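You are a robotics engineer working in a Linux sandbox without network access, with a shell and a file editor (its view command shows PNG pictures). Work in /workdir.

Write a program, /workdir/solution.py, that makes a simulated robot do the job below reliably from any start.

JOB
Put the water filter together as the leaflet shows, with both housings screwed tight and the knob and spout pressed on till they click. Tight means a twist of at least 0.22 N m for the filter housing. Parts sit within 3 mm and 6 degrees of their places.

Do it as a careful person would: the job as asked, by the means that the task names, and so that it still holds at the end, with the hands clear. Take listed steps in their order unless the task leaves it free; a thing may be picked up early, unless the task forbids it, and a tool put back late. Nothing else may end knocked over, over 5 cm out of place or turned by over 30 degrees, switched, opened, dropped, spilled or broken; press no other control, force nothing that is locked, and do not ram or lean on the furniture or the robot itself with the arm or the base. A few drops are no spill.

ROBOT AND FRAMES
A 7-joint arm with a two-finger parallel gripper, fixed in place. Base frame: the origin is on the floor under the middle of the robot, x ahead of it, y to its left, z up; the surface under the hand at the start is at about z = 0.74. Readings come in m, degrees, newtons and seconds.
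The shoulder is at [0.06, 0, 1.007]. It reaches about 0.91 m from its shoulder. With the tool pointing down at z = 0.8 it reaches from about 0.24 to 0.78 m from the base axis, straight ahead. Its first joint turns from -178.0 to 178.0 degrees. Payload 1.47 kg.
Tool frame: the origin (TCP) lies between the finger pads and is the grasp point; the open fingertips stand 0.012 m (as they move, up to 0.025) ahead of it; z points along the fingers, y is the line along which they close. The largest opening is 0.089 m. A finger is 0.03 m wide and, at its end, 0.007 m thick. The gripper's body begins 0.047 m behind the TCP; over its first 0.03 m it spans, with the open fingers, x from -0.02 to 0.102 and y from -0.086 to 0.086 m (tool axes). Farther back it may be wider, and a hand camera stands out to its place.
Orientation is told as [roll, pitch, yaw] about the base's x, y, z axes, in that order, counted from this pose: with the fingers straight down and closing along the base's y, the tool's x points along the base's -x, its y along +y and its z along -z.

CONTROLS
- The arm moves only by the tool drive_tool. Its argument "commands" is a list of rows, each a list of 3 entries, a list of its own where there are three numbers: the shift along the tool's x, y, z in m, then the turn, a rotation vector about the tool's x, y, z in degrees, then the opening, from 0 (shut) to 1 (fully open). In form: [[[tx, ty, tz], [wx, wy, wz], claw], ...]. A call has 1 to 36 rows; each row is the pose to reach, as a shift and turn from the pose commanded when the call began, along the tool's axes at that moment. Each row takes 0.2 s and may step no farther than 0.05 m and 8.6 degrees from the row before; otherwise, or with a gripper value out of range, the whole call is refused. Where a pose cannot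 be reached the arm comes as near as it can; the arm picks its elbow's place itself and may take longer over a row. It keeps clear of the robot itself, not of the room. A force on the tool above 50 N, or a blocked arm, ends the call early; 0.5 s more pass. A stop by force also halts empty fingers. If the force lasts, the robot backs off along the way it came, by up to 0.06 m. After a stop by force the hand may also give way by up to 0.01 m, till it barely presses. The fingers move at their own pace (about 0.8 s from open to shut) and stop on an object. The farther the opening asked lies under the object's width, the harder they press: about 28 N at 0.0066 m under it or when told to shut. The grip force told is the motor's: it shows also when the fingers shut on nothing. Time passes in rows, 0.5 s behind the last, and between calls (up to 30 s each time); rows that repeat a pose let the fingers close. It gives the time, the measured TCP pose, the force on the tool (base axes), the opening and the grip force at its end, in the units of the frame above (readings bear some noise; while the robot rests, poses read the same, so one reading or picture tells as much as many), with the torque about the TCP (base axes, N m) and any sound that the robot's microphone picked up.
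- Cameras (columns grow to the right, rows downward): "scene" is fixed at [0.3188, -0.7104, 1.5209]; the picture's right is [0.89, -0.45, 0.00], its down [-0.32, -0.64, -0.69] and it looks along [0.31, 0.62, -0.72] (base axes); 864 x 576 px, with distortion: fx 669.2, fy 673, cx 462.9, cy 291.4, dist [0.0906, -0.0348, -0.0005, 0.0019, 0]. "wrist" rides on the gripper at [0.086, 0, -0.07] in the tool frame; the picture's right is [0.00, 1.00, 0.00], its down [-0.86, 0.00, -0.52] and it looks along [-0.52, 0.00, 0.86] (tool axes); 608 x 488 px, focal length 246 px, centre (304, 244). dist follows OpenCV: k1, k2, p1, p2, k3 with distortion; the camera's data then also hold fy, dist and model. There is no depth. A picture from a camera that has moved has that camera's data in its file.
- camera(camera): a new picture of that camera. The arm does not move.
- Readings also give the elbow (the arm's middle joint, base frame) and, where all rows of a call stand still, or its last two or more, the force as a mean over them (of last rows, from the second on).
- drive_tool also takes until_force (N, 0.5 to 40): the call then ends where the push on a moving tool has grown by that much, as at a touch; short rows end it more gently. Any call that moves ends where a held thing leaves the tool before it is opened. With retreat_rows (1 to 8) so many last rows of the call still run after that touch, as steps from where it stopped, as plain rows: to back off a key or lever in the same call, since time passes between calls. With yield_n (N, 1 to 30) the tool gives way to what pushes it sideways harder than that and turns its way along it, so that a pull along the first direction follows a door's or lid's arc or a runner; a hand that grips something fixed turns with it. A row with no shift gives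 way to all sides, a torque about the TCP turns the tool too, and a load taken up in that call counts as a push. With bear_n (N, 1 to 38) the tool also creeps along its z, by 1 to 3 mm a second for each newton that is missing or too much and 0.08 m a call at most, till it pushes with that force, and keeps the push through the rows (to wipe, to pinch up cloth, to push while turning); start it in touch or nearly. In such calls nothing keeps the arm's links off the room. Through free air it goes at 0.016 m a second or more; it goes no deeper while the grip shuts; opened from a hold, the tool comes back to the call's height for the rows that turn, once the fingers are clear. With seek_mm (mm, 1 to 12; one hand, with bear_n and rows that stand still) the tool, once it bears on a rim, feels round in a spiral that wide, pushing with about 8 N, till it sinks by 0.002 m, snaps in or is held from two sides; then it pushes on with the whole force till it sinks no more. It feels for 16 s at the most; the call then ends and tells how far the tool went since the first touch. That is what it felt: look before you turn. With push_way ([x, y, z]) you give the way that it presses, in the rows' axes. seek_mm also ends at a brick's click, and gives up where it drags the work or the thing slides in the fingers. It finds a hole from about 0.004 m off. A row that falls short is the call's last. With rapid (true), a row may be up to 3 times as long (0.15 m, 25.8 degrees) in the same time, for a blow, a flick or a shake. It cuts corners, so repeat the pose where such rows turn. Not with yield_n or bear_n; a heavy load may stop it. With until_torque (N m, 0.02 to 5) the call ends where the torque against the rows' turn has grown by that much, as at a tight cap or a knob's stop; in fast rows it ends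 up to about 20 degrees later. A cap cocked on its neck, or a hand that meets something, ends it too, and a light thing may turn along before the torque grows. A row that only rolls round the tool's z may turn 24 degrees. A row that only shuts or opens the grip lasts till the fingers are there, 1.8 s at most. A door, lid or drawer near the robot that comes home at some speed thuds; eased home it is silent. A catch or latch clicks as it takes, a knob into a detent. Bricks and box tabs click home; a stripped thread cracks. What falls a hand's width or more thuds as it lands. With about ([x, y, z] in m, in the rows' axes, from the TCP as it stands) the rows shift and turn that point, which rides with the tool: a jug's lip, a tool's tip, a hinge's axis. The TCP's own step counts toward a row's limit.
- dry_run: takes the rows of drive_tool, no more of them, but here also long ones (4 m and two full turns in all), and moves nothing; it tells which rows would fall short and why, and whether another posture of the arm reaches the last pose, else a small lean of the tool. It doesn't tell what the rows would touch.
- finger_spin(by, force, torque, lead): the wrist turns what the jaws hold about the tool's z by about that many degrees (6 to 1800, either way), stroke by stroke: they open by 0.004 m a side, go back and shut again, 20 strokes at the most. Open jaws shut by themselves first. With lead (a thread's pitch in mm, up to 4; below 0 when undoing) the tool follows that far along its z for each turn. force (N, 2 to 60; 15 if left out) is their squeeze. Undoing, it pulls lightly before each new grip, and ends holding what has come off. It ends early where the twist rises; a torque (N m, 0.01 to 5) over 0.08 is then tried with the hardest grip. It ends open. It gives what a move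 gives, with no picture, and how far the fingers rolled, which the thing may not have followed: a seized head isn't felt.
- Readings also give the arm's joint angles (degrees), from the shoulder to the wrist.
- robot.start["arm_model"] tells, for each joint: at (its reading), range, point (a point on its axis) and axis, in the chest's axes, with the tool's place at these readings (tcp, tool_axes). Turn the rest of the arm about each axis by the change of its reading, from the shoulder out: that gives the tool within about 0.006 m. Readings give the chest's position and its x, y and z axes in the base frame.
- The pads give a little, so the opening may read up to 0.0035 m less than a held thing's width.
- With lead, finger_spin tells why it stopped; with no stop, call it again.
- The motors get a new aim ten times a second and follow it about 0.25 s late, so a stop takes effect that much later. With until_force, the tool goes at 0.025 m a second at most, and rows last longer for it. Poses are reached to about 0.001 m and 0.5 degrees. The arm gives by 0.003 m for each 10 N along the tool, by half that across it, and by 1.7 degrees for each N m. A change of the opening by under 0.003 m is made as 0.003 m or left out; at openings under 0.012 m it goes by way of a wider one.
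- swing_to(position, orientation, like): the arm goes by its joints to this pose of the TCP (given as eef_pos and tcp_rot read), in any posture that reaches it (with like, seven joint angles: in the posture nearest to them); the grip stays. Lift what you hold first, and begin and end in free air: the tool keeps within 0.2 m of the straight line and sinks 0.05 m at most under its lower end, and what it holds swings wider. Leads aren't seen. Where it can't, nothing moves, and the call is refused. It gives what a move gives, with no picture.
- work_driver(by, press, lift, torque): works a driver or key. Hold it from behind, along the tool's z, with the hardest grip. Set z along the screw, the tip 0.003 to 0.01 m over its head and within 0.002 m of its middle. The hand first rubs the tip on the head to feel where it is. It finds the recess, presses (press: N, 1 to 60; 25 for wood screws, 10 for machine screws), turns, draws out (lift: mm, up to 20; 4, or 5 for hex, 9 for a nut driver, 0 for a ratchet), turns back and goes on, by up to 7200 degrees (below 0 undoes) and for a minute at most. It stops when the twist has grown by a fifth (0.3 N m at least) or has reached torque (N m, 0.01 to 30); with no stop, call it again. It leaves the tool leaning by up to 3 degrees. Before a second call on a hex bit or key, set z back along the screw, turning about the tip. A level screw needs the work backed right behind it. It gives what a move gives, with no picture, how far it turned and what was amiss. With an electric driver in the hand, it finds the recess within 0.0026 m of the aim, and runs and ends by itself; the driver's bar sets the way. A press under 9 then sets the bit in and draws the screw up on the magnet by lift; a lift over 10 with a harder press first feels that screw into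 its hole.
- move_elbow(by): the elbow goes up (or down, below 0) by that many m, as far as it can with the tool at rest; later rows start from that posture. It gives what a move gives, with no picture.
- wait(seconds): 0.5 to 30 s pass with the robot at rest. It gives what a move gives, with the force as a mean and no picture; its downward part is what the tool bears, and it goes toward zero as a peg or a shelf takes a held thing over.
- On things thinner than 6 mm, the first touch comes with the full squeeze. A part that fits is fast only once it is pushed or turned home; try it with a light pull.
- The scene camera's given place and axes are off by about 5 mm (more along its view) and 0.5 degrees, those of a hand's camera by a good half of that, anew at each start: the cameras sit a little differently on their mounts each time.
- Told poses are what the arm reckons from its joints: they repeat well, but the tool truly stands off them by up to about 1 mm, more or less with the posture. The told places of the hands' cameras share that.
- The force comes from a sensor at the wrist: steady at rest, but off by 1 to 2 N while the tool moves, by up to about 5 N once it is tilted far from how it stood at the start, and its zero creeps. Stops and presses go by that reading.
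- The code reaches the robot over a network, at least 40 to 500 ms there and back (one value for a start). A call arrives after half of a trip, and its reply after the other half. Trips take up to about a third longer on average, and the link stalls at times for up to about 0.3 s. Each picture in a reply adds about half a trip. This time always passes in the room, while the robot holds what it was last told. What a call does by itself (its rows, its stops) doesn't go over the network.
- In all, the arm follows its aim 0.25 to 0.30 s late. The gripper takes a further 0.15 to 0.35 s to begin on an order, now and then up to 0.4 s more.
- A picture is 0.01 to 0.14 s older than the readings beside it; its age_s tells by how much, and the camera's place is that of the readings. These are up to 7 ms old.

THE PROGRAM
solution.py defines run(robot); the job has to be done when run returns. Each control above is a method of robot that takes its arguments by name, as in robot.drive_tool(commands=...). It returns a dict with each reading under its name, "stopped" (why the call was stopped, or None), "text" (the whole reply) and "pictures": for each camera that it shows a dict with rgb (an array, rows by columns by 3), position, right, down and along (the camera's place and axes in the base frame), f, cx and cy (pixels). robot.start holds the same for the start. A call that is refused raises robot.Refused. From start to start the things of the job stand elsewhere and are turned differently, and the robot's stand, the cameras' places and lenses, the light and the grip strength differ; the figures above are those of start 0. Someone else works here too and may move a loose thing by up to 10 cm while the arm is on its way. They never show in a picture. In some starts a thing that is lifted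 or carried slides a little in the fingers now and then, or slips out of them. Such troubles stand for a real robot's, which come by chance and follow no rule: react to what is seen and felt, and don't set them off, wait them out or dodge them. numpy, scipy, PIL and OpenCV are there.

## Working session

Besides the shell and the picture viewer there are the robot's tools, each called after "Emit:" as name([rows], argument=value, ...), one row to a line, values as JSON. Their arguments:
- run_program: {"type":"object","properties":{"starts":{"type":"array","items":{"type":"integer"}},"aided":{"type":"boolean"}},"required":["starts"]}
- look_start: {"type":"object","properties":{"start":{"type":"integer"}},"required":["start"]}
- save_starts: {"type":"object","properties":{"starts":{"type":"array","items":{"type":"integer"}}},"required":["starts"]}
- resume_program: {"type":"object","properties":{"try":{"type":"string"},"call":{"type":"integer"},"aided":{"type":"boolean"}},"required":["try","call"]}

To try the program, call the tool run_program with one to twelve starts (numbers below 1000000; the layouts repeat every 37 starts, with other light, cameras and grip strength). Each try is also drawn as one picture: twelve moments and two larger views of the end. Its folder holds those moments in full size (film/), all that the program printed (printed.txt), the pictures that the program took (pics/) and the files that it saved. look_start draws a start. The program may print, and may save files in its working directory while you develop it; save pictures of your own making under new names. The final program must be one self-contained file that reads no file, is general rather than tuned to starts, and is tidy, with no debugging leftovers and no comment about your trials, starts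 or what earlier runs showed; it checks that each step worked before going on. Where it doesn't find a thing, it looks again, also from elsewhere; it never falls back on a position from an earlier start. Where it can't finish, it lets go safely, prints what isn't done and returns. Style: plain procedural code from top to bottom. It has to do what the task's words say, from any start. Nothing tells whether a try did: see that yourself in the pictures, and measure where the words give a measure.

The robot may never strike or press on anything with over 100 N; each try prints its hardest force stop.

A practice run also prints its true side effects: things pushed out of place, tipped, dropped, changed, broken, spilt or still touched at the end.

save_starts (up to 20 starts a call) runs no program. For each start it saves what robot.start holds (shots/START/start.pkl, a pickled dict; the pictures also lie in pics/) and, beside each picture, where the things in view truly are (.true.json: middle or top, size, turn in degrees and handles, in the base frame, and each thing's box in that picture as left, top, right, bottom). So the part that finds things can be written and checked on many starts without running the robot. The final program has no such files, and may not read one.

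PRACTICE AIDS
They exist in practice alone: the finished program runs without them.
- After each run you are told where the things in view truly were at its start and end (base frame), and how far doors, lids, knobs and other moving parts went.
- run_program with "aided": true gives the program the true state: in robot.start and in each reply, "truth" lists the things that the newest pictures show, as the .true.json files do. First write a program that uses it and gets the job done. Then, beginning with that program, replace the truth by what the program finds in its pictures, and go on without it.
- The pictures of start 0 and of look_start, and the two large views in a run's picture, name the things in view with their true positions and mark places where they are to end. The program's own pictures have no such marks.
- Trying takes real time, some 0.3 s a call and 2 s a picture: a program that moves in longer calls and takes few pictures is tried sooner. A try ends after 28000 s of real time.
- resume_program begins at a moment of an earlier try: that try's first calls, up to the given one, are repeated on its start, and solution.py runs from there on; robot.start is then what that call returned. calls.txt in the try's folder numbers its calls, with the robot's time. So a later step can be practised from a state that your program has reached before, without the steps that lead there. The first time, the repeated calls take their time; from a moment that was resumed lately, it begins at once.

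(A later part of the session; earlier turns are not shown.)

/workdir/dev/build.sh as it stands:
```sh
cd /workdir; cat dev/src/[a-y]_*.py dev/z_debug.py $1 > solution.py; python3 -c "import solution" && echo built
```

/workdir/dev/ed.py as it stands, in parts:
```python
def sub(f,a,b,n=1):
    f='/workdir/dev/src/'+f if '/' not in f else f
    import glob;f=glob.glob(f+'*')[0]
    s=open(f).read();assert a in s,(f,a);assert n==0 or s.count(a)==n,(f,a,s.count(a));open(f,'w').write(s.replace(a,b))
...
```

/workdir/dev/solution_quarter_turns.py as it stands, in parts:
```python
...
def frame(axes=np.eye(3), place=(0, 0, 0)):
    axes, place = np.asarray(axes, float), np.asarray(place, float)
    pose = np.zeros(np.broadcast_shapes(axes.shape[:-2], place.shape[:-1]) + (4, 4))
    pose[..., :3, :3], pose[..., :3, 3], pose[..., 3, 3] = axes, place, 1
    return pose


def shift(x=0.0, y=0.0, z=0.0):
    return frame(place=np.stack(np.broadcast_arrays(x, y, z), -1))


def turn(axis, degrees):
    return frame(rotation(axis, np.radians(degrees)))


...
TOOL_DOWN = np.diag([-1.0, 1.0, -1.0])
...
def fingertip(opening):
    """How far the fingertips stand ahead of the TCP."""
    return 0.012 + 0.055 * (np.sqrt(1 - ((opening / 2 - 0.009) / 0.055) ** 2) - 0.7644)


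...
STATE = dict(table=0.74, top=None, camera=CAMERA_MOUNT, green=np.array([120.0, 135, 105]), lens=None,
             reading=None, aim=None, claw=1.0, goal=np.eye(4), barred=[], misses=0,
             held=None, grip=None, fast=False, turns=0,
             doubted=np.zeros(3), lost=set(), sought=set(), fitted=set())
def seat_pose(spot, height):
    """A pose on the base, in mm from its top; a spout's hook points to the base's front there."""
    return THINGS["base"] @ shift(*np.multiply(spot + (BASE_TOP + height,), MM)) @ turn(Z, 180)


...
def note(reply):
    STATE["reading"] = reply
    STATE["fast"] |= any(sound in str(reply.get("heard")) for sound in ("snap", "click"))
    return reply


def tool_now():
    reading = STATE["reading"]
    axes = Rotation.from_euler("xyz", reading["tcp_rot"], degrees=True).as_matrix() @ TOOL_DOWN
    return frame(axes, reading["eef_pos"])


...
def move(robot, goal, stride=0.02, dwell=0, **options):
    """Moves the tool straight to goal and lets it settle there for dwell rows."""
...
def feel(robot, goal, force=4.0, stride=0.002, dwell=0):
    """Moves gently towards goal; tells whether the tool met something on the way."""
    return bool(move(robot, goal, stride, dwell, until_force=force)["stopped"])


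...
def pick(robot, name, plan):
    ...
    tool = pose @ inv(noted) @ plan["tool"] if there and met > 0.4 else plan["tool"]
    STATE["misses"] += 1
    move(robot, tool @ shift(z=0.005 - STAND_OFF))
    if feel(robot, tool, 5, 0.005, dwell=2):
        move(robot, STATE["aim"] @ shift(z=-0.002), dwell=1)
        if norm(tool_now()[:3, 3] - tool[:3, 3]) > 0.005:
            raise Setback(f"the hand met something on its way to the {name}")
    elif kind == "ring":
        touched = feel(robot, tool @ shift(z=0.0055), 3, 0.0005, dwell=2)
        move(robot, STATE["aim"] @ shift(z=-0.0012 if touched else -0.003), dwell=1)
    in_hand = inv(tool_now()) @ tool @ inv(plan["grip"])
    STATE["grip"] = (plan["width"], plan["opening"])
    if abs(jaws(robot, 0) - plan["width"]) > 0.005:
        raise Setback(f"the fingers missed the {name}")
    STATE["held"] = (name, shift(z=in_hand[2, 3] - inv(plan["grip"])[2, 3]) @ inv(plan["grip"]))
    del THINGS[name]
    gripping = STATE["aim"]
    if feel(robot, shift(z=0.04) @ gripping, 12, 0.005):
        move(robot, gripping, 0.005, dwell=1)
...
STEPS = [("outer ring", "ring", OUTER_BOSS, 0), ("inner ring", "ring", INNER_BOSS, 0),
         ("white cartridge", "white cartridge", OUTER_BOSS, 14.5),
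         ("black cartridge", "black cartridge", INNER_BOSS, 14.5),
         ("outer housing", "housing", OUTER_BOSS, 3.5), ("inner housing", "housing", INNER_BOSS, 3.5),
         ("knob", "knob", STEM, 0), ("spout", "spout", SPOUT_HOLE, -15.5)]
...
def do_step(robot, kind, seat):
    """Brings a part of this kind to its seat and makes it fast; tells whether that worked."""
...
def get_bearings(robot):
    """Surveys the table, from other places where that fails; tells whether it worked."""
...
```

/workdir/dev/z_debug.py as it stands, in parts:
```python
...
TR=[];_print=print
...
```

```bash
cd /workdir; cat dev/src/g_plan.py
```

```text
# ---------------------------------------------------------------- choosing grips

GRIP_ZONES = {"white cartridge": [(19, 0, 95)], "black cartridge": [(19, 0, 95)], "knob": [(15, 0, 21.5)],
              "housing": [(28, 0, 112), (16.2, 115, 134)], "spout": [(14, 16, 50), (4.3, 52, 127)]}
PAD_POINTS = np.array([(0, 16), (0, 7), (9, 7), (-9, 7), (0, 3.5)]) * MM
STAND_OFF = 0.06


def grips_of(kind):
    """The ways to hold a part, in groups of (width, opening, tool poses in the part's frame, costs).

    A ring is pinched by its wall; other parts are held across their axis, with the tool leaning in any way.
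    """
    if kind == "ring":
        pinch = shift(0, 0.0224, fingertip(0.011) + 0.003) @ frame(TOOL_DOWN) @ turn(Z, [0, 180])
        return [(0.011, 0.022, pinch, np.zeros(2))]
    groups = []
    for radius, low, high in np.multiply(GRIP_ZONES[kind], MM):
        tip = fingertip(2 * radius)
        spin, height, lean, pad, flip = (grid.ravel() for grid in np.meshgrid(
            np.arange(0, 360, 15) if kind == "spout" else [0],
            np.linspace(low + 0.008 - 0.004 * (kind == "knob"), high - 0.006, int((high - low) / 0.016) + 2),
            np.arange(0, 181, 10), range(len(PAD_POINTS)), [0, 180]))
        aside, depth = PAD_POINTS[pad].T
        grips = (turn(Z, spin) @ shift(z=height) @ turn(Y, lean) @ frame(TOOL_DOWN)
                 @ shift(-aside, 0, depth - tip) @ turn(Z, flip))
        axis = carry(inv(grips), np.arange(low, high, MM)[:, None] * UP)
        contact = ((np.abs(axis[..., 0]) < 0.014) & (np.abs(axis[..., 2] - tip + 0.017) < 0.016)).sum(1)
        cost = ramp(-contact, -26, -8) ** 2 + 0.15 * (depth < 0.01) + 15 * np.abs(aside)
        cost += 40 * (height - (0.04 if kind == "spout" else MIDDLE[kind][2])) ** 2
        usable = (contact >= 9) & ((depth > 0.005) | (kind == "knob"))
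        groups += [(2 * radius, 2 * radius + margin, grips[usable], cost[usable] + extra)
                   for margin, extra in ((0.016, 0.0), (0.007, 0.8))]
    return groups


def look_alikes(kind):
    """The turns after which a part is just as it was."""
    spins = turn(Z, [0] if kind == "spout" else np.arange(0, 360, 10))
    if kind.endswith("cartridge"):
        return np.concatenate([spins, spins @ end_over_end(kind)])
    return spins


def rate(tools, width, opening, solids, rise):
    """The cost of gripping or letting go at each tool pose, which is reached from behind or from above."""
    shut = hand_balls(width)
    spheres = np.vstack([hand_balls(opening), shut[shut[:, 2] > fingertip(width) - 0.006]])
    spheres[:, 3] += 0.0045 * (spheres[:, 3] > 0.009)
    cost = awkwardness(tools)
    gaps = np.where(np.isfinite(cost), 0.014, 0.0)
    stations = [(0, back) for back in np.linspace(0, STAND_OFF, 4)] + [(up, 0) for up in np.linspace(0, rise, 4)[1:]]
    for up, back in stations:
        alive = gaps > 0.0015
        if alive.any():
            poses = shift(z=up) @ tools[alive] @ shift(z=-back)
            gap = clearance(spheres, poses, solids, 0.014) * (spare_reach(poses) > 0.004)
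            gaps[alive] = np.minimum(gaps[alive], gap)
    return np.where(gaps > 0.0015, cost + 1.2 * ramp(-gaps, -0.014, 0) ** 3, np.inf)


def fits_round(kind, grips, width, opening):
    """Whether the hand can come to these grips and shut there without striking the part itself."""
    fine = np.ones(len(grips), bool)
    for gape, back, needed in [(width, 0, -0.001)] + [(opening, back, 0.002) for back in (0, 0.015, 0.03)]:
        spheres = hand_balls(gape)
        points = carry(grips[fine] @ shift(z=-back), spheres[:, :3])
        fine[fine] = (distance(SHAPES[kind], points, 0.022) - spheres[:, 3]).min(-1) > needed
    return fine


def pinned(name):
    """The things that lie on a part, so that it cannot be lifted."""
    points = carry(shift(z=np.arange(0.004, 0.04, 0.003)), points_of(name))
    return [other for other in loose(name)
            if (distance(solids_of(other), points) - BALLS[KIND[name]][:, 3]).min() < -0.0018]


def best_places(aim, grips, width, opening, solids):
    """The cost of putting a part down at each of the aim's poses with each grip."""
    tools = aim["poses"][:, None] @ grips
    return rate(tools, width, opening, solids, aim["rise"]) + aim["costs"][:, None]


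def place_posture(aim, tool, solids):
    return posture_for([shift(z=aim["rise"]) @ tool, tool, tool @ shift(z=-STAND_OFF)], solids)


def plan_pick(name, aim, solids):
    """The best way to pick a part up so that it can be put down at the aim, or None."""
    kind = KIND[name]
    poses = THINGS[name] @ look_alikes(kind)
    options = []
    for width, opening, grips, costs in grips_of(kind):
        outlook = (awkwardness(aim["poses"][:, None] @ grips) + aim["costs"][:, None]).min(0)
        grips, costs, outlook = (values[np.isfinite(outlook)] for values in (grips, costs, outlook))
        picks = rate(poses[:, None] @ grips, width, opening, solids, 0.04) + costs
        usable = np.flatnonzero(np.isfinite(picks).any(0))
        usable = usable[fits_round(kind, grips[usable], width, opening)]
        for index in usable:
            options.append((picks[:, index].min() + outlook[index], width, opening, grips[index], picks[:, index]))
    best = dict(cost=np.inf)
    for least, width, opening, grip, picks in sorted(options, key=lambda option: option[0])[:400]:
        if least >= best["cost"]:
            break
        places = best_places(aim, grip[None], width, opening, solids)[:, 0]
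        goals = (i for i in np.argsort(places)[:6] if picks.min() + places[i] < best["cost"])
        goal = next((i for i in goals if place_posture(aim, aim["poses"][i] @ grip, solids) is not None), None)
        for index in np.argsort(picks)[:6 if goal is not None else 0]:
            tool = poses[index] @ grip
            if picks[index] + places[goal] < best["cost"]:
                joints = posture_for([tool @ shift(z=-STAND_OFF), tool, shift(z=0.04) @ tool], solids)
                if joints is not None and find_route(joints):
                    best = dict(cost=picks[index] + places[goal], width=width, opening=opening,
                                grip=grip, tool=tool, joints=joints)
    return best if "tool" in best else None


def first_plan(name, aims, *ignored):
    """The way to pick a part up for the first of the aims for which there is one, or None."""
    for aim in aims:
        plan = plan_pick(name, aim, obstacles(name, *ignored))
        if plan:
            return plan
    return None


def loose(*but):
    return [name for name in THINGS if KIND[name] not in LEVEL and name not in {*but} | STATE["fitted"]]


def in_the_way(name, aims):
    """The loose parts without which a part could be gripped."""
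    gaps = {other: distance(solids_of(other), points_of(name), 0.15).min() for other in loose(name)}
    near = [other for other in sorted(gaps, key=gaps.get) if gaps[other] < 0.14][:4]
    if not near or not first_plan(name, aims, *near):
        return []
    return [other for other in near if first_plan(name, aims, other)] or near


def hemmed_in(*but):
    """The loose parts that the hand could not get at once both housings stand on the base."""
    solids = obstacles(*loose())
    for boss in (OUTER_BOSS, INNER_BOSS):
        solids += place(SHAPES["housing"], seat_pose(boss, 3.5))
    near = [name for name in loose(*but) if norm(middle_of(name) - seat_pose(INNER_BOSS, 0)[:3, 3]) < 0.35]
    return [name for name in near if KIND[name] in ("housing", "knob", "spout") and name not in STATE["lost"]
            and not any(plan_pick(name, aim, solids) for aim in spare_aims(name, middle_of(name)))]


def plan_shoves(name, solids, count=20000):
    """Straight paths of the shut hand that push a part a little way and clear of the solids, and their costs."""
    points, middle, hand = points_of(name), middle_of(name), hand_balls(0)
    ways = rotation(Z, RANDOM.uniform(0, 2 * np.pi, count))[:, :, 0]
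    spots = RANDOM.choice(points, count) - ways * RANDOM.uniform(0.01, 0.04, (count, 1))
    spots[:, 2] -= 0.003
    tools = (frame(place=spots) @ turn(Z, heading(middle - SHOULDER) + RANDOM.uniform(-80, 80, count))
             @ turn(Y, RANDOM.choice([0, 0, -20, -40, -55], count)) @ turn(Z, RANDOM.choice([0, 90, 180, 270], count))
             @ frame(TOOL_DOWN) @ shift(z=-fingertip(0)))
    tools[:, 2, 3] += np.maximum(0.0025 - clearance(hand[-8:], tools, []), 0)
    slides = frame(place=ways[:, None] * np.linspace(0, 0.075, 6)[:, None])
    paths, ends = slides @ tools[:, None], middle + 0.06 * ways
    costs = 15 * spots[:, 2] + 40 * np.abs(np.cross(middle - spots, ways)[:, 2]) - 30 * distance(solids, ends)
    costs += 15 * np.abs(norm((ends - SHOULDER)[:, :2], axis=1) - 0.5)
    good = np.flatnonzero(np.isfinite(awkwardness(paths).max(1)) & (on_table(ends) > 0.06))
    for back in (0, 0.02):
        good = good[clearance(hand, tools[good] @ shift(z=-back), obstacles()) > 0.002]
    good = good[clearance(hand, paths[good, 1], solids_of(name)) < 0]
    good = good[clearance(hand, paths[good], solids).min(1) > 0.002]
    gaps = clearance(BALLS[KIND[name]], slides[good] @ THINGS[name], solids)
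    good = good[gaps.min(1) > gaps[:, 0] - 0.002]
    return paths[good], costs[good]


def plan_place(aims):
    """The first of the aims where the held part can be put down, as (aim, pose of the part, joint angles)."""
    grip, solids = inv(STATE["held"][1]), obstacles()
    for aim in aims:
        costs = best_places(aim, grip[None], *STATE["grip"], solids)[:, 0]
        costs += 0.1 * norm(aim["poses"][:, :3, :3] @ grip[:3, :3] - tool_now()[:3, :3], axis=(1, 2))
        for index in np.argsort(costs)[:np.isfinite(costs).sum()]:
            joints = place_posture(aim, aim["poses"][index] @ grip, solids)
            if joints is not None and find_route(joints):
                return aim, aim["poses"][index], joints
    raise Setback("no place for the held part")


def spare_aims(name, near):
    """Aims on a free spot of the table, from which the part is easy to take anew: upright first, then lying."""
    kind = KIND[name]
    reach, azimuth = (grid.ravel() for grid in np.meshgrid(np.arange(0.4, 0.63, 0.02), np.arange(-70, 71, 2.0)))
    spots = carry(shift(*SHOULDER[:2], STATE["table"]) @ turn(Z, azimuth) @ shift(reach), np.zeros(3))
    room = distance(obstacles(name), spots + 0.01 * UP, 0.2)
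    cost = 3 * ramp(-room, -0.17, -0.03) + 4 * ramp(-on_table(spots), -0.14, -0.02) + norm(spots - near, axis=1)
    spot = spots[np.argmin(cost + 3 * np.abs(reach - 0.5))]
    aims = []
    for pose in rest_poses(kind)[:1 if kind == "spout" else 2]:
        upright = pose[2, 2] > 0.5
        sides = pose @ turn(Z, [0] if upright else [0, 180] if kind == "spout" else [90, 270])
        poses = (shift(*spot) @ turn(Z, np.arange(0, 360, 15))[:, None] @ sides).reshape(-1, 4, 4)
        costs = 0.5 + 0.5 * poses[:, :3, 2] @ unit((spot - SHOULDER) * [1, 1, 0])
        aims.append(dict(poses=shift(z=0.008) @ poses, costs=costs, sink=0.008, rise=0.035, leeway=np.inf))
    return aims
```

```bash
cd /workdir; cat dev/src/b_things.py; cat dev/z_debug.py | head -80; cat dev/lib.py; cat dev/mk.py
```

```text
# ---------------------------------------------------------------- shapes (given in mm)

def box(middle, size, colour, tip=np.eye(4)):
    return dict(pose=shift(*np.multiply(middle, MM)) @ tip, half=np.multiply(size, MM / 2), bore=None, colour=colour)


def rod(start, end, radius, colour, bore=0.0):
    start, end = np.multiply(start, MM), np.multiply(end, MM)
    half = np.array([radius * MM, radius * MM, norm(end - start) / 2])
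    return dict(pose=along(end - start, (start + end) / 2), half=half, bore=bore * MM, colour=colour)


def post(x, y, low, high, radius, colour, bore=0.0):
    return rod((x, y, low), (x, y, high), radius, colour, bore)


OUTER_BOSS, INNER_BOSS, SPOUT_HOLE, STEM = (0, 92), (0, 4), (18, -66), (-18, -110)
BASE_TOP = 28
HOOK = [(0, 0, 50), (0, 0, 127), (3.2, 0, 139), (12, 0, 147.7), (24, 0, 150.9),
        (37.5, 0, 150.9), (44.5, 0, 149), (49.6, 0, 144), (51.5, 0, 137), (51.5, 0, 120)]
SHAPES = {
    "base": [box((0, 0, 13.65), (99.3, 279.1, 27.3), "white"),
             post(*OUTER_BOSS, 28, 40.5, 22, "white"), post(*OUTER_BOSS, 40.5, 62, 7, "white"),
             post(*INNER_BOSS, 28, 40.5, 22, "white"), post(*INNER_BOSS, 40.5, 62, 7, "white"),
             post(*SPOUT_HOLE, 27.3, 27.6, 6.6, "hole"), post(*STEM, 28, 42, 3, "metal"),
             box((0, 0, 2), (24, 320, 4), None)],
    "leaflet": [box((75, 0, 129), (297, 420, 3), "paper", turn(Y, -60)), box((95, 0, 2), (185, 420, 4), None)],
    "rack": [box((0, 0, 1.5), (59, 170, 3), "wood"),
             box((13, 0, 7.5), (7.5, 130, 9), "wood"), box((-13, 0, 7.5), (7.5, 130, 9), "wood")],
    "block": [box((0, 0, 12), (40, 40, 24), "wood")],
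    "ring": [post(0, 0, 0, 4, 28, "red", bore=22.35)],
    "white cartridge": [post(0, 0, 0, 95, 19, "white", bore=7.5)],
    "black cartridge": [post(0, 0, 0, 95, 19, "black", bore=7.5)],
    "housing": [post(0, 0, 0, 14, 28, "deep blue", bore=22.5), post(0, 0, 14, 110, 27, "blue", bore=22.5),
                post(0, 0, 110, 114, 28, "deep blue"), post(0, 0, 114, 134, 16.2, "deep blue")],
    "knob": [post(0, 0, 0, 20, 14.9, "teal")],
    "spout": [post(0, 0, 0, 15.5, 5.8, "black"), post(0, 0, 15.5, 50, 13.3, "metal")]
             + [rod(a, b, 4.2, "metal") for a, b in zip(HOOK, HOOK[1:])],
}
CAMERA_MOUNT = frame(np.c_[[0, 1, 0], [-0.8557, 0, -0.5174], [-0.5174, 0, 0.8557]], (0.086, 0, -0.07))
FULL_OPENING = 0.0889
BACK_OF_HAND = [box((0, 0, -113), (72, 100, 74), None), box((-45, 0, -95), (26, 34, 36), None),
                box((93, 0, -80), (32, 28, 32), None), rod((37, 0, -118), (88, 0, -85), 8, None),
                post(0, 0, -200, -150, 42, None), box((0, 0, -170), (36, 130, 36), None)]


def fingertip(opening):
    """How far the fingertips stand ahead of the TCP."""
    return 0.012 + 0.055 * (np.sqrt(1 - ((opening / 2 - 0.009) / 0.055) ** 2) - 0.7644)


def hand_shape(opening):
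    inner, tip = opening / MM / 2, fingertip(opening) / MM
    swung = np.arcsin((FULL_OPENING / MM / 2 - 9) / 55) - np.arcsin((inner - 9) / 55)
    knuckle = np.array([0, 35, -91]) + rotation(X, swung) @ [0, 42, 23]
    solids = [box((0, 0, -62), (50, 96, 30), None)]
    for side in (1, -1):
        solids += [box((0, side * (inner + 3.5), tip - 20), (30, 7, 40), None),
                   box((0, side * (inner + 9.5), tip - 24), (16, 6.5, 34), None),
                   box((0, side * (inner + 11), tip - 47), (27, 19, 15), None),
                   rod((0, side * (inner + 16), tip - 50), knuckle * [1, side, 1], 10, None),
                   rod((0, side * 35, -91), knuckle * [1, side, 1], 10, None),
                   rod((0, side * (inner + 9), tip - 50), (0, side * 20, -62), 11, None)]
    return solids


def place(solids, pose):
    return [dict(solid, pose=pose @ solid["pose"]) for solid in solids]


def balls(solids, grain, spacing):
    """Spheres that line the solids from within, as rows of x, y, z and radius."""
    rows = []
    for solid in solids:
        half, bore = solid["half"], solid["bore"]
        radius = min(half.min(), grain, (half[0] - bore) / 2 if bore else 1)
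        pitch = max(2 * radius, spacing)
        steps = [np.linspace(radius - h, h - radius, int(np.ceil(2 * (h - radius) / pitch - 1e-6)) + 1) for h in half]
        if bore is None:
            points = np.stack(np.meshgrid(*steps), -1).reshape(-1, 3)
        else:
            count = max(int(np.ceil(2 * np.pi * (half[0] - radius) / pitch)), 1)
            circle = rotation(Z, np.arange(count) * 2 * np.pi / count) @ [half[0] - radius, 0, 0]
            points = (circle[:, None] + steps[2][:, None] * UP).reshape(-1, 3)
        rows.append(np.c_[carry(solid["pose"], points), np.full(len(points), radius)])
    return np.vstack(rows)


def hand_balls(opening):
    corners = [(x, side * (opening / 2 + y), fingertip(opening), 0)
               for x in (-0.015, 0.015) for y in (0, 0.007) for side in (1, -1)]
    return np.vstack([balls(hand_shape(opening) + BACK_OF_HAND, 0.018, 0.011), corners])


def distance(solids, points, limit=0.06):
    """The signed distance from each point to the nearest solid, at most limit."""
    flat = np.asarray(points, np.float32).reshape(-1, 3)
    nearest = np.full(len(flat), limit, np.float32)
    x, y, z = np.ascontiguousarray(flat.T)
    for solid in solids:
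        axes, middle, half = solid["pose"][:3, :3], solid["pose"][:3, 3], solid["half"]
        low, high = middle - np.abs(axes) @ half - limit, middle + np.abs(axes) @ half + limit
        near = np.flatnonzero((z < high[2]) & (x > low[0]) & (x < high[0]) & (y > low[1]) & (y < high[1]))
        if len(near):
            a, b, c = np.abs(axes.T @ (flat[near] - middle).T)
            if solid["bore"] is None:
                gaps = np.array([a - half[0], b - half[1], c - half[2]])
            else:
                radial = np.hypot(a, b)
                gaps = np.array([np.maximum(radial - half[0], (solid["bore"] or -1) - radial), c - half[2]])
            signed = norm(np.maximum(gaps, 0), axis=0) + np.minimum(gaps.max(0), 0)
            nearest[near] = np.minimum(nearest[near], signed)
    return nearest.reshape(np.shape(points)[:-1])


# ---------------------------------------------------------------- what is known of the table

KIND = {"leaflet": "leaflet", "base": "base", "rack": "rack", "block": "block",
        "first housing": "housing", "second housing": "housing", "knob": "knob",
        "first ring": "ring", "second ring": "ring", "black cartridge": "black cartridge",
        "white cartridge": "white cartridge", "spout": "spout"}
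BALLS = {kind: balls([s for s in solids if s["colour"]], 0.015, 0.009) for kind, solids in SHAPES.items()}
MIDDLE = {kind: (b[:, :3].min(0) + b[:, :3].max(0)) / 2 for kind, b in BALLS.items()}
THINGS = {}
STATE = dict(table=0.74, top=None, camera=CAMERA_MOUNT, green=np.array([120.0, 135, 105]), lens=None,
             reading=None, aim=None, claw=1.0, goal=np.eye(4), barred=[], misses=0,
             held=None, grip=None, fast=False, turns=0,
             doubted=np.zeros(3), lost=set(), sought=set(), fitted=set())


def seat_pose(spot, height):
    """A pose on the base, in mm from its top; a spout's hook points to the base's front there."""
    return THINGS["base"] @ shift(*np.multiply(spot + (BASE_TOP + height,), MM)) @ turn(Z, 180)


def middle_of(name):
    return carry(THINGS[name], MIDDLE[KIND[name]])


def points_of(name):
    return carry(THINGS[name], BALLS[KIND[name]][:, :3])


def solids_of(name):
    return place(SHAPES[KIND[name]], THINGS[name])


def obstacles(*but):
    return [solid for name in THINGS if name not in but for solid in solids_of(name)]


def clearance(spheres, poses, solids, limit=0.03):
    """The least gap between the spheres, carried to each pose, and the solids or the table."""
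    least = []
    for some in batches(poses.reshape(-1, 4, 4), 100000 // len(spheres)):
        points = carry(some, spheres[:, :3])
        gaps = np.minimum(distance(solids, points, limit + spheres[:, 3].max()), points[..., 2] - STATE["table"])
        least.append((gaps - spheres[:, 3]).min(-1))
    return np.minimum(np.concatenate(least), limit).reshape(poses.shape[:-2])


def on_table(points):
    """How far inside the table's edge the points lie."""
    inside = np.inf
    for corner, following in zip(STATE["top"], np.roll(STATE["top"], -1, 0)):
        inside = np.minimum(inside, (points[..., :2] - corner) @ (unit(following - corner)[::-1] * [-1, 1]))
    return inside


def end_over_end(kind):
    return nudge([0, 0, 0, np.pi, 0, 0], MIDDLE[kind])


def rest_poses(kind, slope=0):
    """The ways a thing can rest on a level top, with its middle over the origin; with slope, one end is propped up."""
    tips = [] if slope else [np.eye(4)]
    if kind in ("white cartridge", "black cartridge", "housing", "knob"):
        tips.append(turn(X, 90 - slope))
    if kind == "spout":
        tips = [turn(X, 93.6 - slope), turn(X, 93.6 - slope) @ turn(Z, 180)]
    poses, spheres = [], balls([solid for solid in SHAPES[kind] if solid["colour"]], 0.002, 0.005)
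    for tip in tips:
        x, y, _ = carry(tip, MIDDLE[kind])
        poses.append(shift(-x, -y, (spheres[:, 3] - carry(tip, spheres[:, :3])[:, 2]).max()) @ tip)
    return poses




# ======================================================= DEBUG (not part of the final program)
import pickle,time,types,traceback,functools
np.set_printoptions(precision=4,suppress=True,linewidth=220)
LOG=[];DBG=dict(calls=0,truth=None,cache={})
def snapshot(): return dict(things={k:v.copy() for k,v in THINGS.items()},state={k:(set(v) if isinstance(v,set) else v) for k,v in STATE.items() if k!='reading'})
TR=[];_print=print
def say(*a): TR.append(f"[{DBG['calls']}] "+' '.join(map(str,a))+'\n');'OFFLINE' in globals() and _print(*a)
def print(*a,**k): _print(*a,**k);'OFFLINE' in globals() or say('!!',*a)
def spy(robot):
    ns=types.SimpleNamespace(start=robot.start,Refused=robot.Refused)
    def wrapf(n):
        def f(**kw):
            try: r=getattr(robot,n)(**kw)
            except robot.Refused as e: say('    REFUSED',n,str(e)[:60],np.round(STATE['reading']['joint angles']),np.round(kw.get('like',0)));raise
            DBG['calls']+=1
            if n=='camera':
                DBG['truth']=r.get('truth')
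                LOG.append(dict(pic={k:v for k,v in r['pictures'][kw['camera']].items() if k!='rgb'},truth=r.get('truth'),r={k:v for k,v in STATE['reading'].items() if k not in('pictures','text')},call=DBG['calls'],ctx=DBG.get('ctx'),**snapshot()))
            else:
                ex={k:v for k,v in r.items() if k in('heard','fingers rolled','the tool went since the first touch') or k.startswith('out of')}
                if (r['stopped'] or ex): say(f"    {n} {(r['stopped'] or '')[:70].replace('the force on the tool changed by as much as','dF')} {str(ex)[:150] if ex else ''} z={r['eef_pos'][2]} F={r['force']} w={r['width']}")
            return r
        return f
    for n in('swing_to','drive_tool','wait','camera','finger_spin','dry_run'): setattr(ns,n,wrapf(n))
    return ns
CENTRE=dict(spout=(0.0213,0,0.0785),housing=(0,0,0.067),knob=(0,0,0.011))
def true_error(name,pose):
    k=KIND[name].split()[0];T=DBG['truth'] or []
    m=carry(pose,CENTRE.get(k,MIDDLE[KIND[name]]))
    c=[(np.array(t['centre'])-m,t) for t in T if k in t['name']]
    if not c: return ''
    d,t=min(c,key=lambda x:norm(x[0]));return f"err {np.round(-d*1e3,1)} true tilt {t['tilt']} yaw {t['yaw']}"
def describe(name,pose): return f"{name} at {carry(pose,MIDDLE[KIND[name]])} tilt {angle_between(pose[:3,2],UP):.1f} {true_error(name,pose)}"
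def off_seat(name, seat):
    offset = (carry(THINGS[name], MIDDLE[KIND[name]] * UP) - carry(seat, MIDDLE[KIND[name]] * UP)) / MM
    return norm(offset[:2]), offset[2], angle_between(THINGS[name][:3, 2], seat[:3, 2])
def dump(): pickle.dump(LOG,open('log.pkl','wb'))
def trace(fn,after=None,before=None,ctx=False):
    g=globals()[fn]
    def f(*a,**k):
        t0=time.process_time();old=DBG.get('ctx')
        if ctx: DBG['ctx']=(fn,)+tuple(x for x in a if isinstance(x,str))
        b=before(*a,**k) if before else None
        try: r=g(*a,**k)
        finally: DBG['ctx']=old
        if after: after(r,b,time.process_time()-t0,*a,**k)
        return r
    globals()[fn]=f
def tinfo(T): return f"tilt {angle_between(T[:3,2],-UP):.0f} yz {T[2,1]:.2f} xz {T[2,0]:.2f} spare {spare_reach(T):.3f}"
def instrument():
    def a_fit(r,b,t,*a,**k): DBG['met']=r[1];DBG.setdefault('fits',[]).append(r)
    trace('fit',a_fit)
    trace('survey',lambda r,b,t,*a:say(f'survey {t:.0f}s missing',missing(),'base',THINGS['base'][:3,3],round(heading(THINGS['base'][:3,0]),1)),ctx=True)
    trace('inspect',lambda r,b,t,robot,n,*a:say(f'inspect {t:.0f}s',describe(n,THINGS[n])),ctx=True)
    trace('find_missing',None,lambda robot,n:n in missing() and say('find_missing',n,missing()),ctx=True)
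    def a_track(r,b,t,*a):
        for n,p in b.items():
            if n in STATE['lost']: say('  track: lost',n)
            elif norm(middle_of(n)-p)>0.008: say('  track: moved',np.round(norm(middle_of(n)-p)*1e3),describe(n,THINGS[n]))
    trace('keep_track',a_track,lambda *a:{n:middle_of(n) for n in THINGS if n not in STATE['lost']})
    trace('plan_pick',lambda r,b,t,n,aim,*a:say(f"plan {n} seat={aim['leeway']<9} {t:.0f}s",r and f"cost {r['cost']:.2f} w {r['width']:.3f}/{r['opening']:.3f} lean {angle_between(r['grip'][:3,2],-UP):.0f} tcp {r['grip'][:3,3]*1e3} "+tinfo(r['tool'])))
    trace('pick',lambda r,b,t,robot,n,p:say(f"picked met {DBG['met']:.2f} w {opening_now()} dz {(STATE['held'][1]@p['grip'])[2,3]*1e3:.1f}"),ctx=True)
    def a_hold(r,b,t,robot):
        n,h=STATE['held'];m=DBG['fits'][0][1];P=max(DBG['fits'][1:],key=lambda f:f[1])[0];sc=[1e3,1e3,1e3,57.3,57.3,57.3]
        say(f"hold met {m:.2f}/{max(f[1] for f in DBG['fits']):.2f} w {opening_now()} d",np.round(difference(inv(tool_now())@P,b,np.zeros(3))*sc,1),'TAKEN '+str(np.round(difference(h,b,np.zeros(3))*sc,1)) if h is not b and KIND[n]!='ring' else '',true_error(n,tool_now()@h))
    trace('check_hold',a_hold,lambda robot:(DBG.pop('fits',0),STATE['held'][1])[1],ctx=True)
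    trace('plan_place',lambda r,b,t,aims:say(f"place seat={r[0]['leeway']<9} {t:.0f}s",tinfo(r[1]@inv(STATE['held'][1]))))
    trace('lower',lambda r,b,t,robot,aim,tool:say('lowered',r,np.round((tool_now()[:3,3]-tool[:3,3])*1e3+[0,0,aim['sink']*1e3],1),'F',STATE['reading']['force']))
    trace('push',lambda r,b,t,robot,force,*a:DBG.setdefault('push',[]).append((round(norm(force)),np.round(r.get('mean force',r['force'])).tolist())))
    trace('press',lambda r,b,t,*a:say('press',STATE['fast'],DBG.pop('push',[])[-4:]))
    trace('is_at',lambda r,b,t,n,seat,lim:off_seat(n,seat)[0]<30 and lim is HOME and say('  is_at',r,np.round(off_seat(n,seat),1),round(wrap(heading(THINGS[n][:3,0])-heading(seat[:3,0])),1) if n=='spout' else ''))
    def b_swing(robot,q,*a):
        if STATE['held'] and not a: say('  corrective swing',np.round(np.degrees(joints_now()-q)))
    trace('swing',None,b_swing)
    trace('shove',lambda r,b,t,*a:say('shoved'),lambda robot,n:say('shove',n))
    trace('hemmed_in',lambda r,b,t,*a:r and say('hemmed',r,f'{t:.0f}s'))
    trace('do_step',lambda r,b,t,robot,k,*a:say('=====',k,r,f"t={STATE['reading']['time_s']:.0f}"))
if 'OFFLINE' not in globals():
import sys,glob,os
OFFLINE=True
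for _f in sorted(glob.glob('/workdir/dev/src/[a-y]_*.py'))+['/workdir/dev/z_debug.py']: exec(compile(open(_f).read(),_f,'exec'))
def tool_of(r): return frame(Rotation.from_euler('xyz',r['tcp_rot'],degrees=True).as_matrix()@TOOL_DOWN,r['eef_pos'])
def load_log(run):
    L=pickle.load(open(f'/workdir/runs/{run}/log.pkl','rb'))
    F=sorted((f for f in glob.glob(f'/workdir/runs/{run}/pics/*_wrist.png') if '/000_' not in f),key=lambda f:int(os.path.basename(f).split('_')[0]))
    for l,f in zip(L,F[-len(L):]): l['file']=f;l['n']=int(os.path.basename(f).split('_')[0])
    for l in L: l['ctx']=l.get('ctx') or ('',)
    return L
def rgb_of(l): return cv2.imread(l['file'])[...,::-1].copy()
def view_of(l):
    rgb=rgb_of(l);return dict(make_view(dict(l['pic'],rgb=rgb),tool_of(l['r']),max(0,l['r']['width'])),rgb=rgb)
def restore(l):
    THINGS.clear();THINGS.update({k:v.copy() for k,v in l['things'].items()});STATE.update(l['state']);STATE['lost']=set(STATE['lost']);STATE['reading']=l['r'];DBG['truth']=l['truth']
def at_call(L,c): return min(L,key=lambda l:abs(l['call']-c))
def overlay(view,name,pose,size=300,half=None):
    cam=view['tool']@STATE['camera'];so=place(SHAPES[KIND[name]],pose);P,_=edges_of(so,cam[:3,3]);P=P[~hidden(so+view['hand']+obstacles(name),cam[:3,3],P)]
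    uv=project(view,P) if len(P) else project(view,pose[None,:3,3]);uc=np.clip(uv,0,[608,488]);c=(uc.min(0)+uc.max(0))/2;h=half or min(304,max(np.ptp(uc,axis=0).max()/2+10,25));s=size/2/h
    a=cv2.warpAffine(view['rgb'],np.array([[s,0,size/2-s*c[0]],[0,s,size/2-s*c[1]]]),(size,size),flags=cv2.INTER_CUBIC)
    for u in (uv-c)*s+size/2: cv2.circle(a,tuple(np.rint(u*16).clip(-1e6,1e6).astype(int).tolist()),14,(255,0,255),-1,cv2.LINE_AA,4)
    return a
def sheet(ims,cols=6,f='/tmp/a.png'):
    ims=list(ims)
    while len(ims)%cols and len(ims)>cols: ims.append(ims[0]*0)
    cv2.imwrite(f,np.vstack([np.hstack(ims[i:i+cols]) for i in range(0,len(ims),cols)])[...,::-1])
"""python3 dev/mk.py RUN CALL body.py : solution.py that restores the state of a camera call and runs test(robot)"""
import sys,pickle,base64,os
run,call,body=sys.argv[1],int(sys.argv[2]),sys.argv[3]
L=pickle.load(open(f'/workdir/runs/{run}/log.pkl','rb'));l=min(L,key=lambda l:abs(l['call']-call));print('resume at call',l['call'],l['ctx'])
blob=base64.b64encode(pickle.dumps(dict(things=l['things'],state=l['state'],r=l['r'],call=l['call']))).decode()
open('/tmp/extra.py','w').write(open(body).read()+f'''
def _run(robot):
    import base64
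    l=pickle.loads(base64.b64decode("{blob}"));THINGS.update(l['things']);STATE.update({{k:v for k,v in l['state'].items() if k in STATE}})
    STATE['fast']=STATE['fast'] is True;STATE['reading']=l['r'];DBG['calls']=l['call'];rest(robot)
    try: test(robot)
    finally: _print(''.join(TR))
''')
os.system('bash /workdir/dev/build.sh /tmp/extra.py')
```

```bash
cd /workdir; cat dev/ed.py; sed -n 80,140p dev/z_debug.py; sed -n 1,75p dev/src/a_geometry.py; grep -n "def spare_reach" -A8 dev/src/a_geometry.py; sed -n 60,100p runs/066_start208/calls.txt | tr '\n' ';'
```

```text
def sub(f,a,b,n=1):
    f='/workdir/dev/src/'+f if '/' not in f else f
    import glob;f=glob.glob(f+'*')[0]
    s=open(f).read();assert a in s,(f,a);assert n==0 or s.count(a)==n,(f,a,s.count(a));open(f,'w').write(s.replace(a,b))
def func(f,name,text):
    """replace a whole top-level function"""
    import glob,re;f=glob.glob('/workdir/dev/src/'+f+'*')[0];s=open(f).read()
    m=re.search(r'^def '+name+r'\(.*?(?=^\S|\Z)',s.replace('\ndef '+name+'(','\ndef '+name+'(',1),re.S|re.M)
    i=s.index('def '+name+'(');j=re.search(r'^\S',s[i+4:][s[i+4:].index('\n'):],re.M)
    j=len(s) if j is None else i+4+s[i+4:].index('\n')+j.start()
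    open(f,'w').write(s[:i]+(text.strip('\n')+'\n\n\n' if text.strip() else '')+s[j:])
if 'OFFLINE' not in globals():
    instrument();_run=run
    def run(robot):
        try: _run(spy(robot))
        except Exception: traceback.print_exc(file=__import__('sys').stdout)
        finally:
            dump();print('cpu',round(time.process_time()),'pics',len(LOG));open('trace.txt','w').write(''.join(TR))
"""Assembles the water filter: rings, cartridges, housings, knob and spout, in the leaflet's order.

Every thing is found with the wrist camera, every move is checked against a model of the table,
and every step is confirmed by a picture, a force or a sound before the next one begins.
Lengths are in metres and poses are 4 x 4 matrices in the base frame, unless said otherwise.
"""
import warnings

import cv2
import numpy as np
from scipy.ndimage import map_coordinates
from scipy.spatial.transform import Rotation

warnings.filterwarnings("ignore", message="Gimbal lock")
inv, norm = np.linalg.inv, np.linalg.norm
X, Y, Z = 0, 1, 2
MM = 0.001
UP = np.array([0.0, 0.0, 1.0])
RANDOM = np.random.default_rng(0)


# ---------------------------------------------------------------- poses

def rotation(axis, angle):
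    """Rotation matrices about a coordinate axis; the angles are in radians."""
    angle = np.asarray(angle, float)
    i, j = (axis + 1) % 3, (axis + 2) % 3
    matrix = np.zeros(angle.shape + (3, 3))
    matrix[..., axis, axis] = 1
    matrix[..., i, i] = matrix[..., j, j] = np.cos(angle)
    matrix[..., j, i] = np.sin(angle)
    matrix[..., i, j] = -matrix[..., j, i]
    return matrix


def frame(axes=np.eye(3), place=(0, 0, 0)):
    axes, place = np.asarray(axes, float), np.asarray(place, float)
    pose = np.zeros(np.broadcast_shapes(axes.shape[:-2], place.shape[:-1]) + (4, 4))
    pose[..., :3, :3], pose[..., :3, 3], pose[..., 3, 3] = axes, place, 1
    return pose


def shift(x=0.0, y=0.0, z=0.0):
    return frame(place=np.stack(np.broadcast_arrays(x, y, z), -1))


def turn(axis, degrees):
    return frame(rotation(axis, np.radians(degrees)))


def nudge(step, pivot):
    """The motion that shifts by step[:3] and turns by the rotation vector step[3:] about pivot."""
    step = np.asarray(step, float)
    axes = Rotation.from_rotvec(step[..., 3:]).as_matrix()
    return frame(axes, pivot + step[..., :3] - axes @ pivot)


def difference(pose, other, pivot):
    """The step for which nudge(step, pivot) takes other to pose."""
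    motion = pose @ inv(other)
    return np.r_[carry(motion, pivot) - pivot, Rotation.from_matrix(motion[:3, :3]).as_rotvec()]


def carry(pose, points):
    """Points, given in the frame of a pose or of each of many poses, in the outer frame."""
    moved = np.asarray(points, float) @ np.swapaxes(pose[..., :3, :3], -1, -2)
    return moved + (pose[..., :3, 3] if np.ndim(points) == 1 else pose[..., None, :3, 3])


def gap_between(pose, other, point=np.zeros(3)):
    """How far apart two poses are, as the shift of a point of theirs in mm and the turn in degrees."""
    step = difference(pose, other, carry(other, point))
    return norm(step[:3]) / MM, np.degrees(norm(step[3:]))


127:def spare_reach(tool):
128-    """How much farther the arm could stretch with the tool at these poses."""
129-    out = tool[..., :3, 3] - WRIST_TO_TOOL[2] * tool[..., :3, 2] - SHOULDER
130-    lengthwise = np.sum(out * tool[..., :3, 2], -1)
131-    across = np.sqrt(np.maximum(np.sum(out * out, -1) - lengthwise ** 2, 0))
132-    return STRETCH - np.hypot(lengthwise, across + WRIST_TO_TOOL[0])
133-
134-
135-def postures(tool):
60 112.1 s swing_to;61 113.2 s swing_to;62 114.2 s wait;63 114.3 s camera;64 115.2 s drive_tool;65 118.4 s drive_tool;66 121.2 s drive_tool;67 122.2 s drive_tool;68 123.6 s drive_tool;69 126.0 s drive_tool;70 127.1 s wait;71 127.1 s camera;72 129.9 s drive_tool;73 132.1 s drive_tool;74 133.1 s wait;75 134.3 s drive_tool;76 135.9 s drive_tool;77 137.6 s swing_to;78 139.2 s swing_to;79 140.2 s wait;80 140.3 s camera;81 141.9 s swing_to;82 142.9 s wait;83 143.0 s camera;84 144.5 s swing_to;85 145.6 s wait;86 145.6 s camera;87 147.2 s swing_to;88 148.3 s wait;89 148.3 s camera;90 155.2 s swing_to;91 157.8 s swing_to;92 158.9 s wait;93 158.9 s camera;94 162.3 s swing_to;95 164.1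 s swing_to;96 165.1 s wait;97 165.2 s camera;98 169.2 s drive_tool;99 171.8 s swing_to;100 174.3 s swing_to;
```

```bash
cd /workdir; python3 - <<'EOF'
exec(open('dev/ed.py').read())
sub('g_','''    A ring is pinched by its wall; other parts are held across their axis, with the tool leaning in any way.
''','''    A ring is pinched by its wall, from above or else with the corners of the leaning fingers.
    Other parts are held across their axis, with the tool leaning in any way.
''')
sub('g_','''        return [(0.011, 0.022, pinch, np.zeros(2))]
''','''        lean, flip = (grid.ravel() for grid in np.meshgrid([-60, -45, -30, 30, 45, 60], [0, 180]))
        nip = (shift(0, 0.0252, 0.003) @ turn(Y, lean) @ frame(TOOL_DOWN)
               @ shift(0.015 * np.sign(lean), 0, -fingertip(0.006)) @ turn(Z, flip))
        return [(0.011, 0.022, pinch, np.zeros(len(pinch))), (0.006, 0.022, nip, np.full(len(nip), 5.0))]
''')
sub('h_','''        touched = feel(robot, tool @ shift(z=0.0055), 3, 0.0005, dwell=2)
        move(robot, STATE["aim"] @ shift(z=-0.0012 if touched else -0.003), dwell=1)
''','''        touched = feel(robot, shift(*-0.0055 * noted[:3, 2]) @ tool, 3, 0.0005, dwell=2)
        move(robot, shift(*(0.0012 if touched else 0.003) * noted[:3, 2]) @ STATE["aim"], dwell=1)
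''')
EOF
cat > /tmp/x.py <<'EOF'
def _run(robot):
    note(robot.start); STATE["aim"] = tool_now()
    try:
        get_bearings(robot)
        do_step(robot, STEPS[0][1], seat_pose(*STEPS[0][2:]))
    finally: _print(''.join(TR))
EOF
bash dev/build.sh /tmp/x.py
```

```text
built
```

Emit:
resume_program(try="066_start208", call=80, aided=true)

```text
start 208: the program ran to its end; ended at 279 s after 83 calls; force stops 0; side effects: none; picture: runs/067_start208/film.png
truly, at the start (base frame, m): sealing ring middle [0.59, 0.315, 0.754], turned -45.0 degrees; white filter cartridge middle [0.367, 0.478, 0.787], turned 82.0 degrees; sealing ring middle [0.654, 0.251, 0.754], turned -45.0 degrees; black filter cartridge middle [0.438, 0.744, 0.787], turned 137.0 degrees; filter housing middle [0.274, 0.644, 0.768], turned 116.0 degrees; filter housing middle [0.558, 0.636, 0.768], turned 105.0 degrees; spout middle [0.399, 0.323, 0.751], turned -151.0 degrees; tap knob middle [0.583, 0.485, 0.751], turned 114.0 degrees
truly, at the end (base frame, m): sealing ring middle [0.388, 0.588, 0.77], turned 159.0 degrees; white filter cartridge middle [0.367, 0.478, 0.787], turned 82.0 degrees; sealing ring middle [0.654, 0.251, 0.754], turned -45.0 degrees; black filter cartridge middle [0.438, 0.744, 0.787], turned 137.0 degrees; filter housing middle [0.274, 0.644, 0.768], turned 116.0 degrees; filter housing middle [0.578, 0.642, 0.768], turned 15.0 degrees; spout middle [0.399, 0.323, 0.751], turned -151.0 degrees; tap knob middle [0.583, 0.485, 0.751], turned 114.0 degrees; leaflet middle [0.755, 0.742, 0.873], turned -43.0 degrees
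[43] survey 28s missing [] base [0.4523 0.5226 0.7396] 45.0
[52] inspect 1s second ring at [0.4777 0.6468 0.7421] tilt 0.1 err [-0.3 -1.2  0.1] true tilt 0 yaw 155.0
[52] plan second ring seat=True 0s cost 5.76 w 0.006/0.022 lean 30 tcp [ 0.6755 25.2    31.83  ] tilt 30 yz -0.00 xz 0.50 spare 0.063
[60]     drive_tool stopped in row 11: dF was ask  z=0.769 F=[0.5, -0.3, 0.5] w=0.0223
[63] picked met 0.92 w 0.0043 dz -1.5
[65] hold met 0.31/0.89 w 0.0043 d [ 3.4 -0.1  2.  -0.4 -0.6 -0.1]  err [ 0.1 -0.9 -0.5] true tilt 0 yaw 162.0
[65] place seat=True 0s tilt 31 yz -0.01 xz 0.51 spare 0.167
[68] hold met 0.86/0.88 w 0.0043 d [-1.4 -1.1  4.6 -3.4 -1.9 -1.1]  err [ 0.6 -0.8 -0.6] true tilt 1 yaw 162.0
[71] lowered True [-0.1 -0.5 -6.7] F [0.8, 0.1, 0.1]
[83] inspect 1s second ring at [0.3877 0.5873 0.7696] tilt 0.0 err [-0.3 -0.7 -0.4] true tilt 0 yaw 159.0
[83]   is_at True [0.4 0.  0. ] 
[83] ===== ring True t=279

cpu 32 pics 19
```

```bash
cd /workdir; cat dev/src/[a-y]_*.py > /tmp/cur.py; cp dev/solution_quarter_turns.py solution.py; cat /tmp/t101.py | head -40; ls dev; ls shots | wc -l; nproc; free -g | head -2
```

```text
exec(open('/workdir/dev/lib.py').read())
logs={}
for f in sorted(glob.glob('/workdir/runs/0[345]*/log.pkl')):
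    if os.path.getsize(f)>2e5: logs[int(f.split('start')[1].split('/')[0])%37]=f
def ways(name,paths,opening):
    room=np.minimum(clearance(hand_balls(opening),paths[:,0],obstacles(name,'base')),clearance(hand_balls(opening),paths,obstacles(name,'base',*loose())).min(1))
    if not (room>0.002).any(): return 'R'
    ok=(room>0.002)&np.isfinite(awkwardness(paths).mean(1))
    if not ok.any(): return 'A'
    r='P'
    for p in paths[ok]:
        j=posture_for([p[0]@shift(z=-HOVER),*p[::4],p[-1]],obstacles())
        if j is not None:
            if find_route(j): return '.'
            r='F'
    return r
YAWS=np.arange(-75,284,15)
_print('     ',YAWS)
for k in sorted(logs):
    if len(sys.argv)>1 and k not in map(int,sys.argv[1:]): continue
    l=pickle.load(open(logs[k],'rb'))[-1];restore(l);STATE.update(held=None,barred=[],lost=set());STATE['reading']=dict(l['r'],width=0.036)
    for n,s in zip(['first ring','second ring','white cartridge','black cartridge','first housing','second housing','knob','spout'],STEPS): THINGS[n]=seat_pose(*s[2:]);STATE['fitted']=STATE['fitted']|{n}
    STATE['fitted']-={'spout'};seat=THINGS['spout'];out=[]
    for piece in(400,90):
        o=''
        for y in YAWS:
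            THINGS['spout']=seat@turn(Z,y);end=max(y-piece,0)
            if clearance(BALLS['spout'],THINGS['spout'],obstacles('spout','base'))<0: o+='x';continue
            poses=seat@turn(Z,np.linspace(y,end,int(abs(y-end)/5)+3))
            o+=ways('spout',poses@ACROSS_CROWN[:,None]@shift(z=-0.009),0.036)
        out.append(o)
    _print(f'{k:2d}',*out,''.join('.' if c>0.008 else 'x' for c in clearance(BALLS['spout'],seat@turn(Z,YAWS),obstacles('spout','base'))) if k==0 else '',flush=True)
base0.py
build.sh
drops.py
ed.py
ex1.py
ex2.py
ex3.py
ex4.py
ex5.py
ex6.py
kin.py
lib.py
meas.py
mk.py
mont.py
probe177.py
show.py
solution_48of48.py
solution_final_candidate.py
solution_quarter_turns.py
src
sum.py
t_close.py
t_coarse.py
t_hold.py
t_slide.py
tr.sh
z_debug.py
37
2
               total        used        free      shared  buff/cache   available
Mem:               3           0           3           0           0           3
```

```bash
cd /workdir; cat dev/drops.py
```

```text
# practice only: lets go of each part once, somewhere on its way
_drive=drive;_rng=np.random.default_rng();DROPPED=set()
def drive(robot,poses,**o):
    n=STATE['held'] and STATE['held'][0]
    if n and n not in DROPPED and sys._getframe(1).f_code.co_name=='travel' and len(poses)>4 and _rng.random()<0.7:
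        DROPPED.add(n);k=_rng.integers(1,len(poses)-2);_drive(robot,poses[:k]);STATE['claw']=min(1,(opening_now()+0.006)/FULL_OPENING)
        try: _drive(robot,poses[k:k+1]);rest(robot)
        finally: jaws(robot,0)
        raise Setback('(drop) '+n)
    return _drive(robot,poses,**o)
import sys
```

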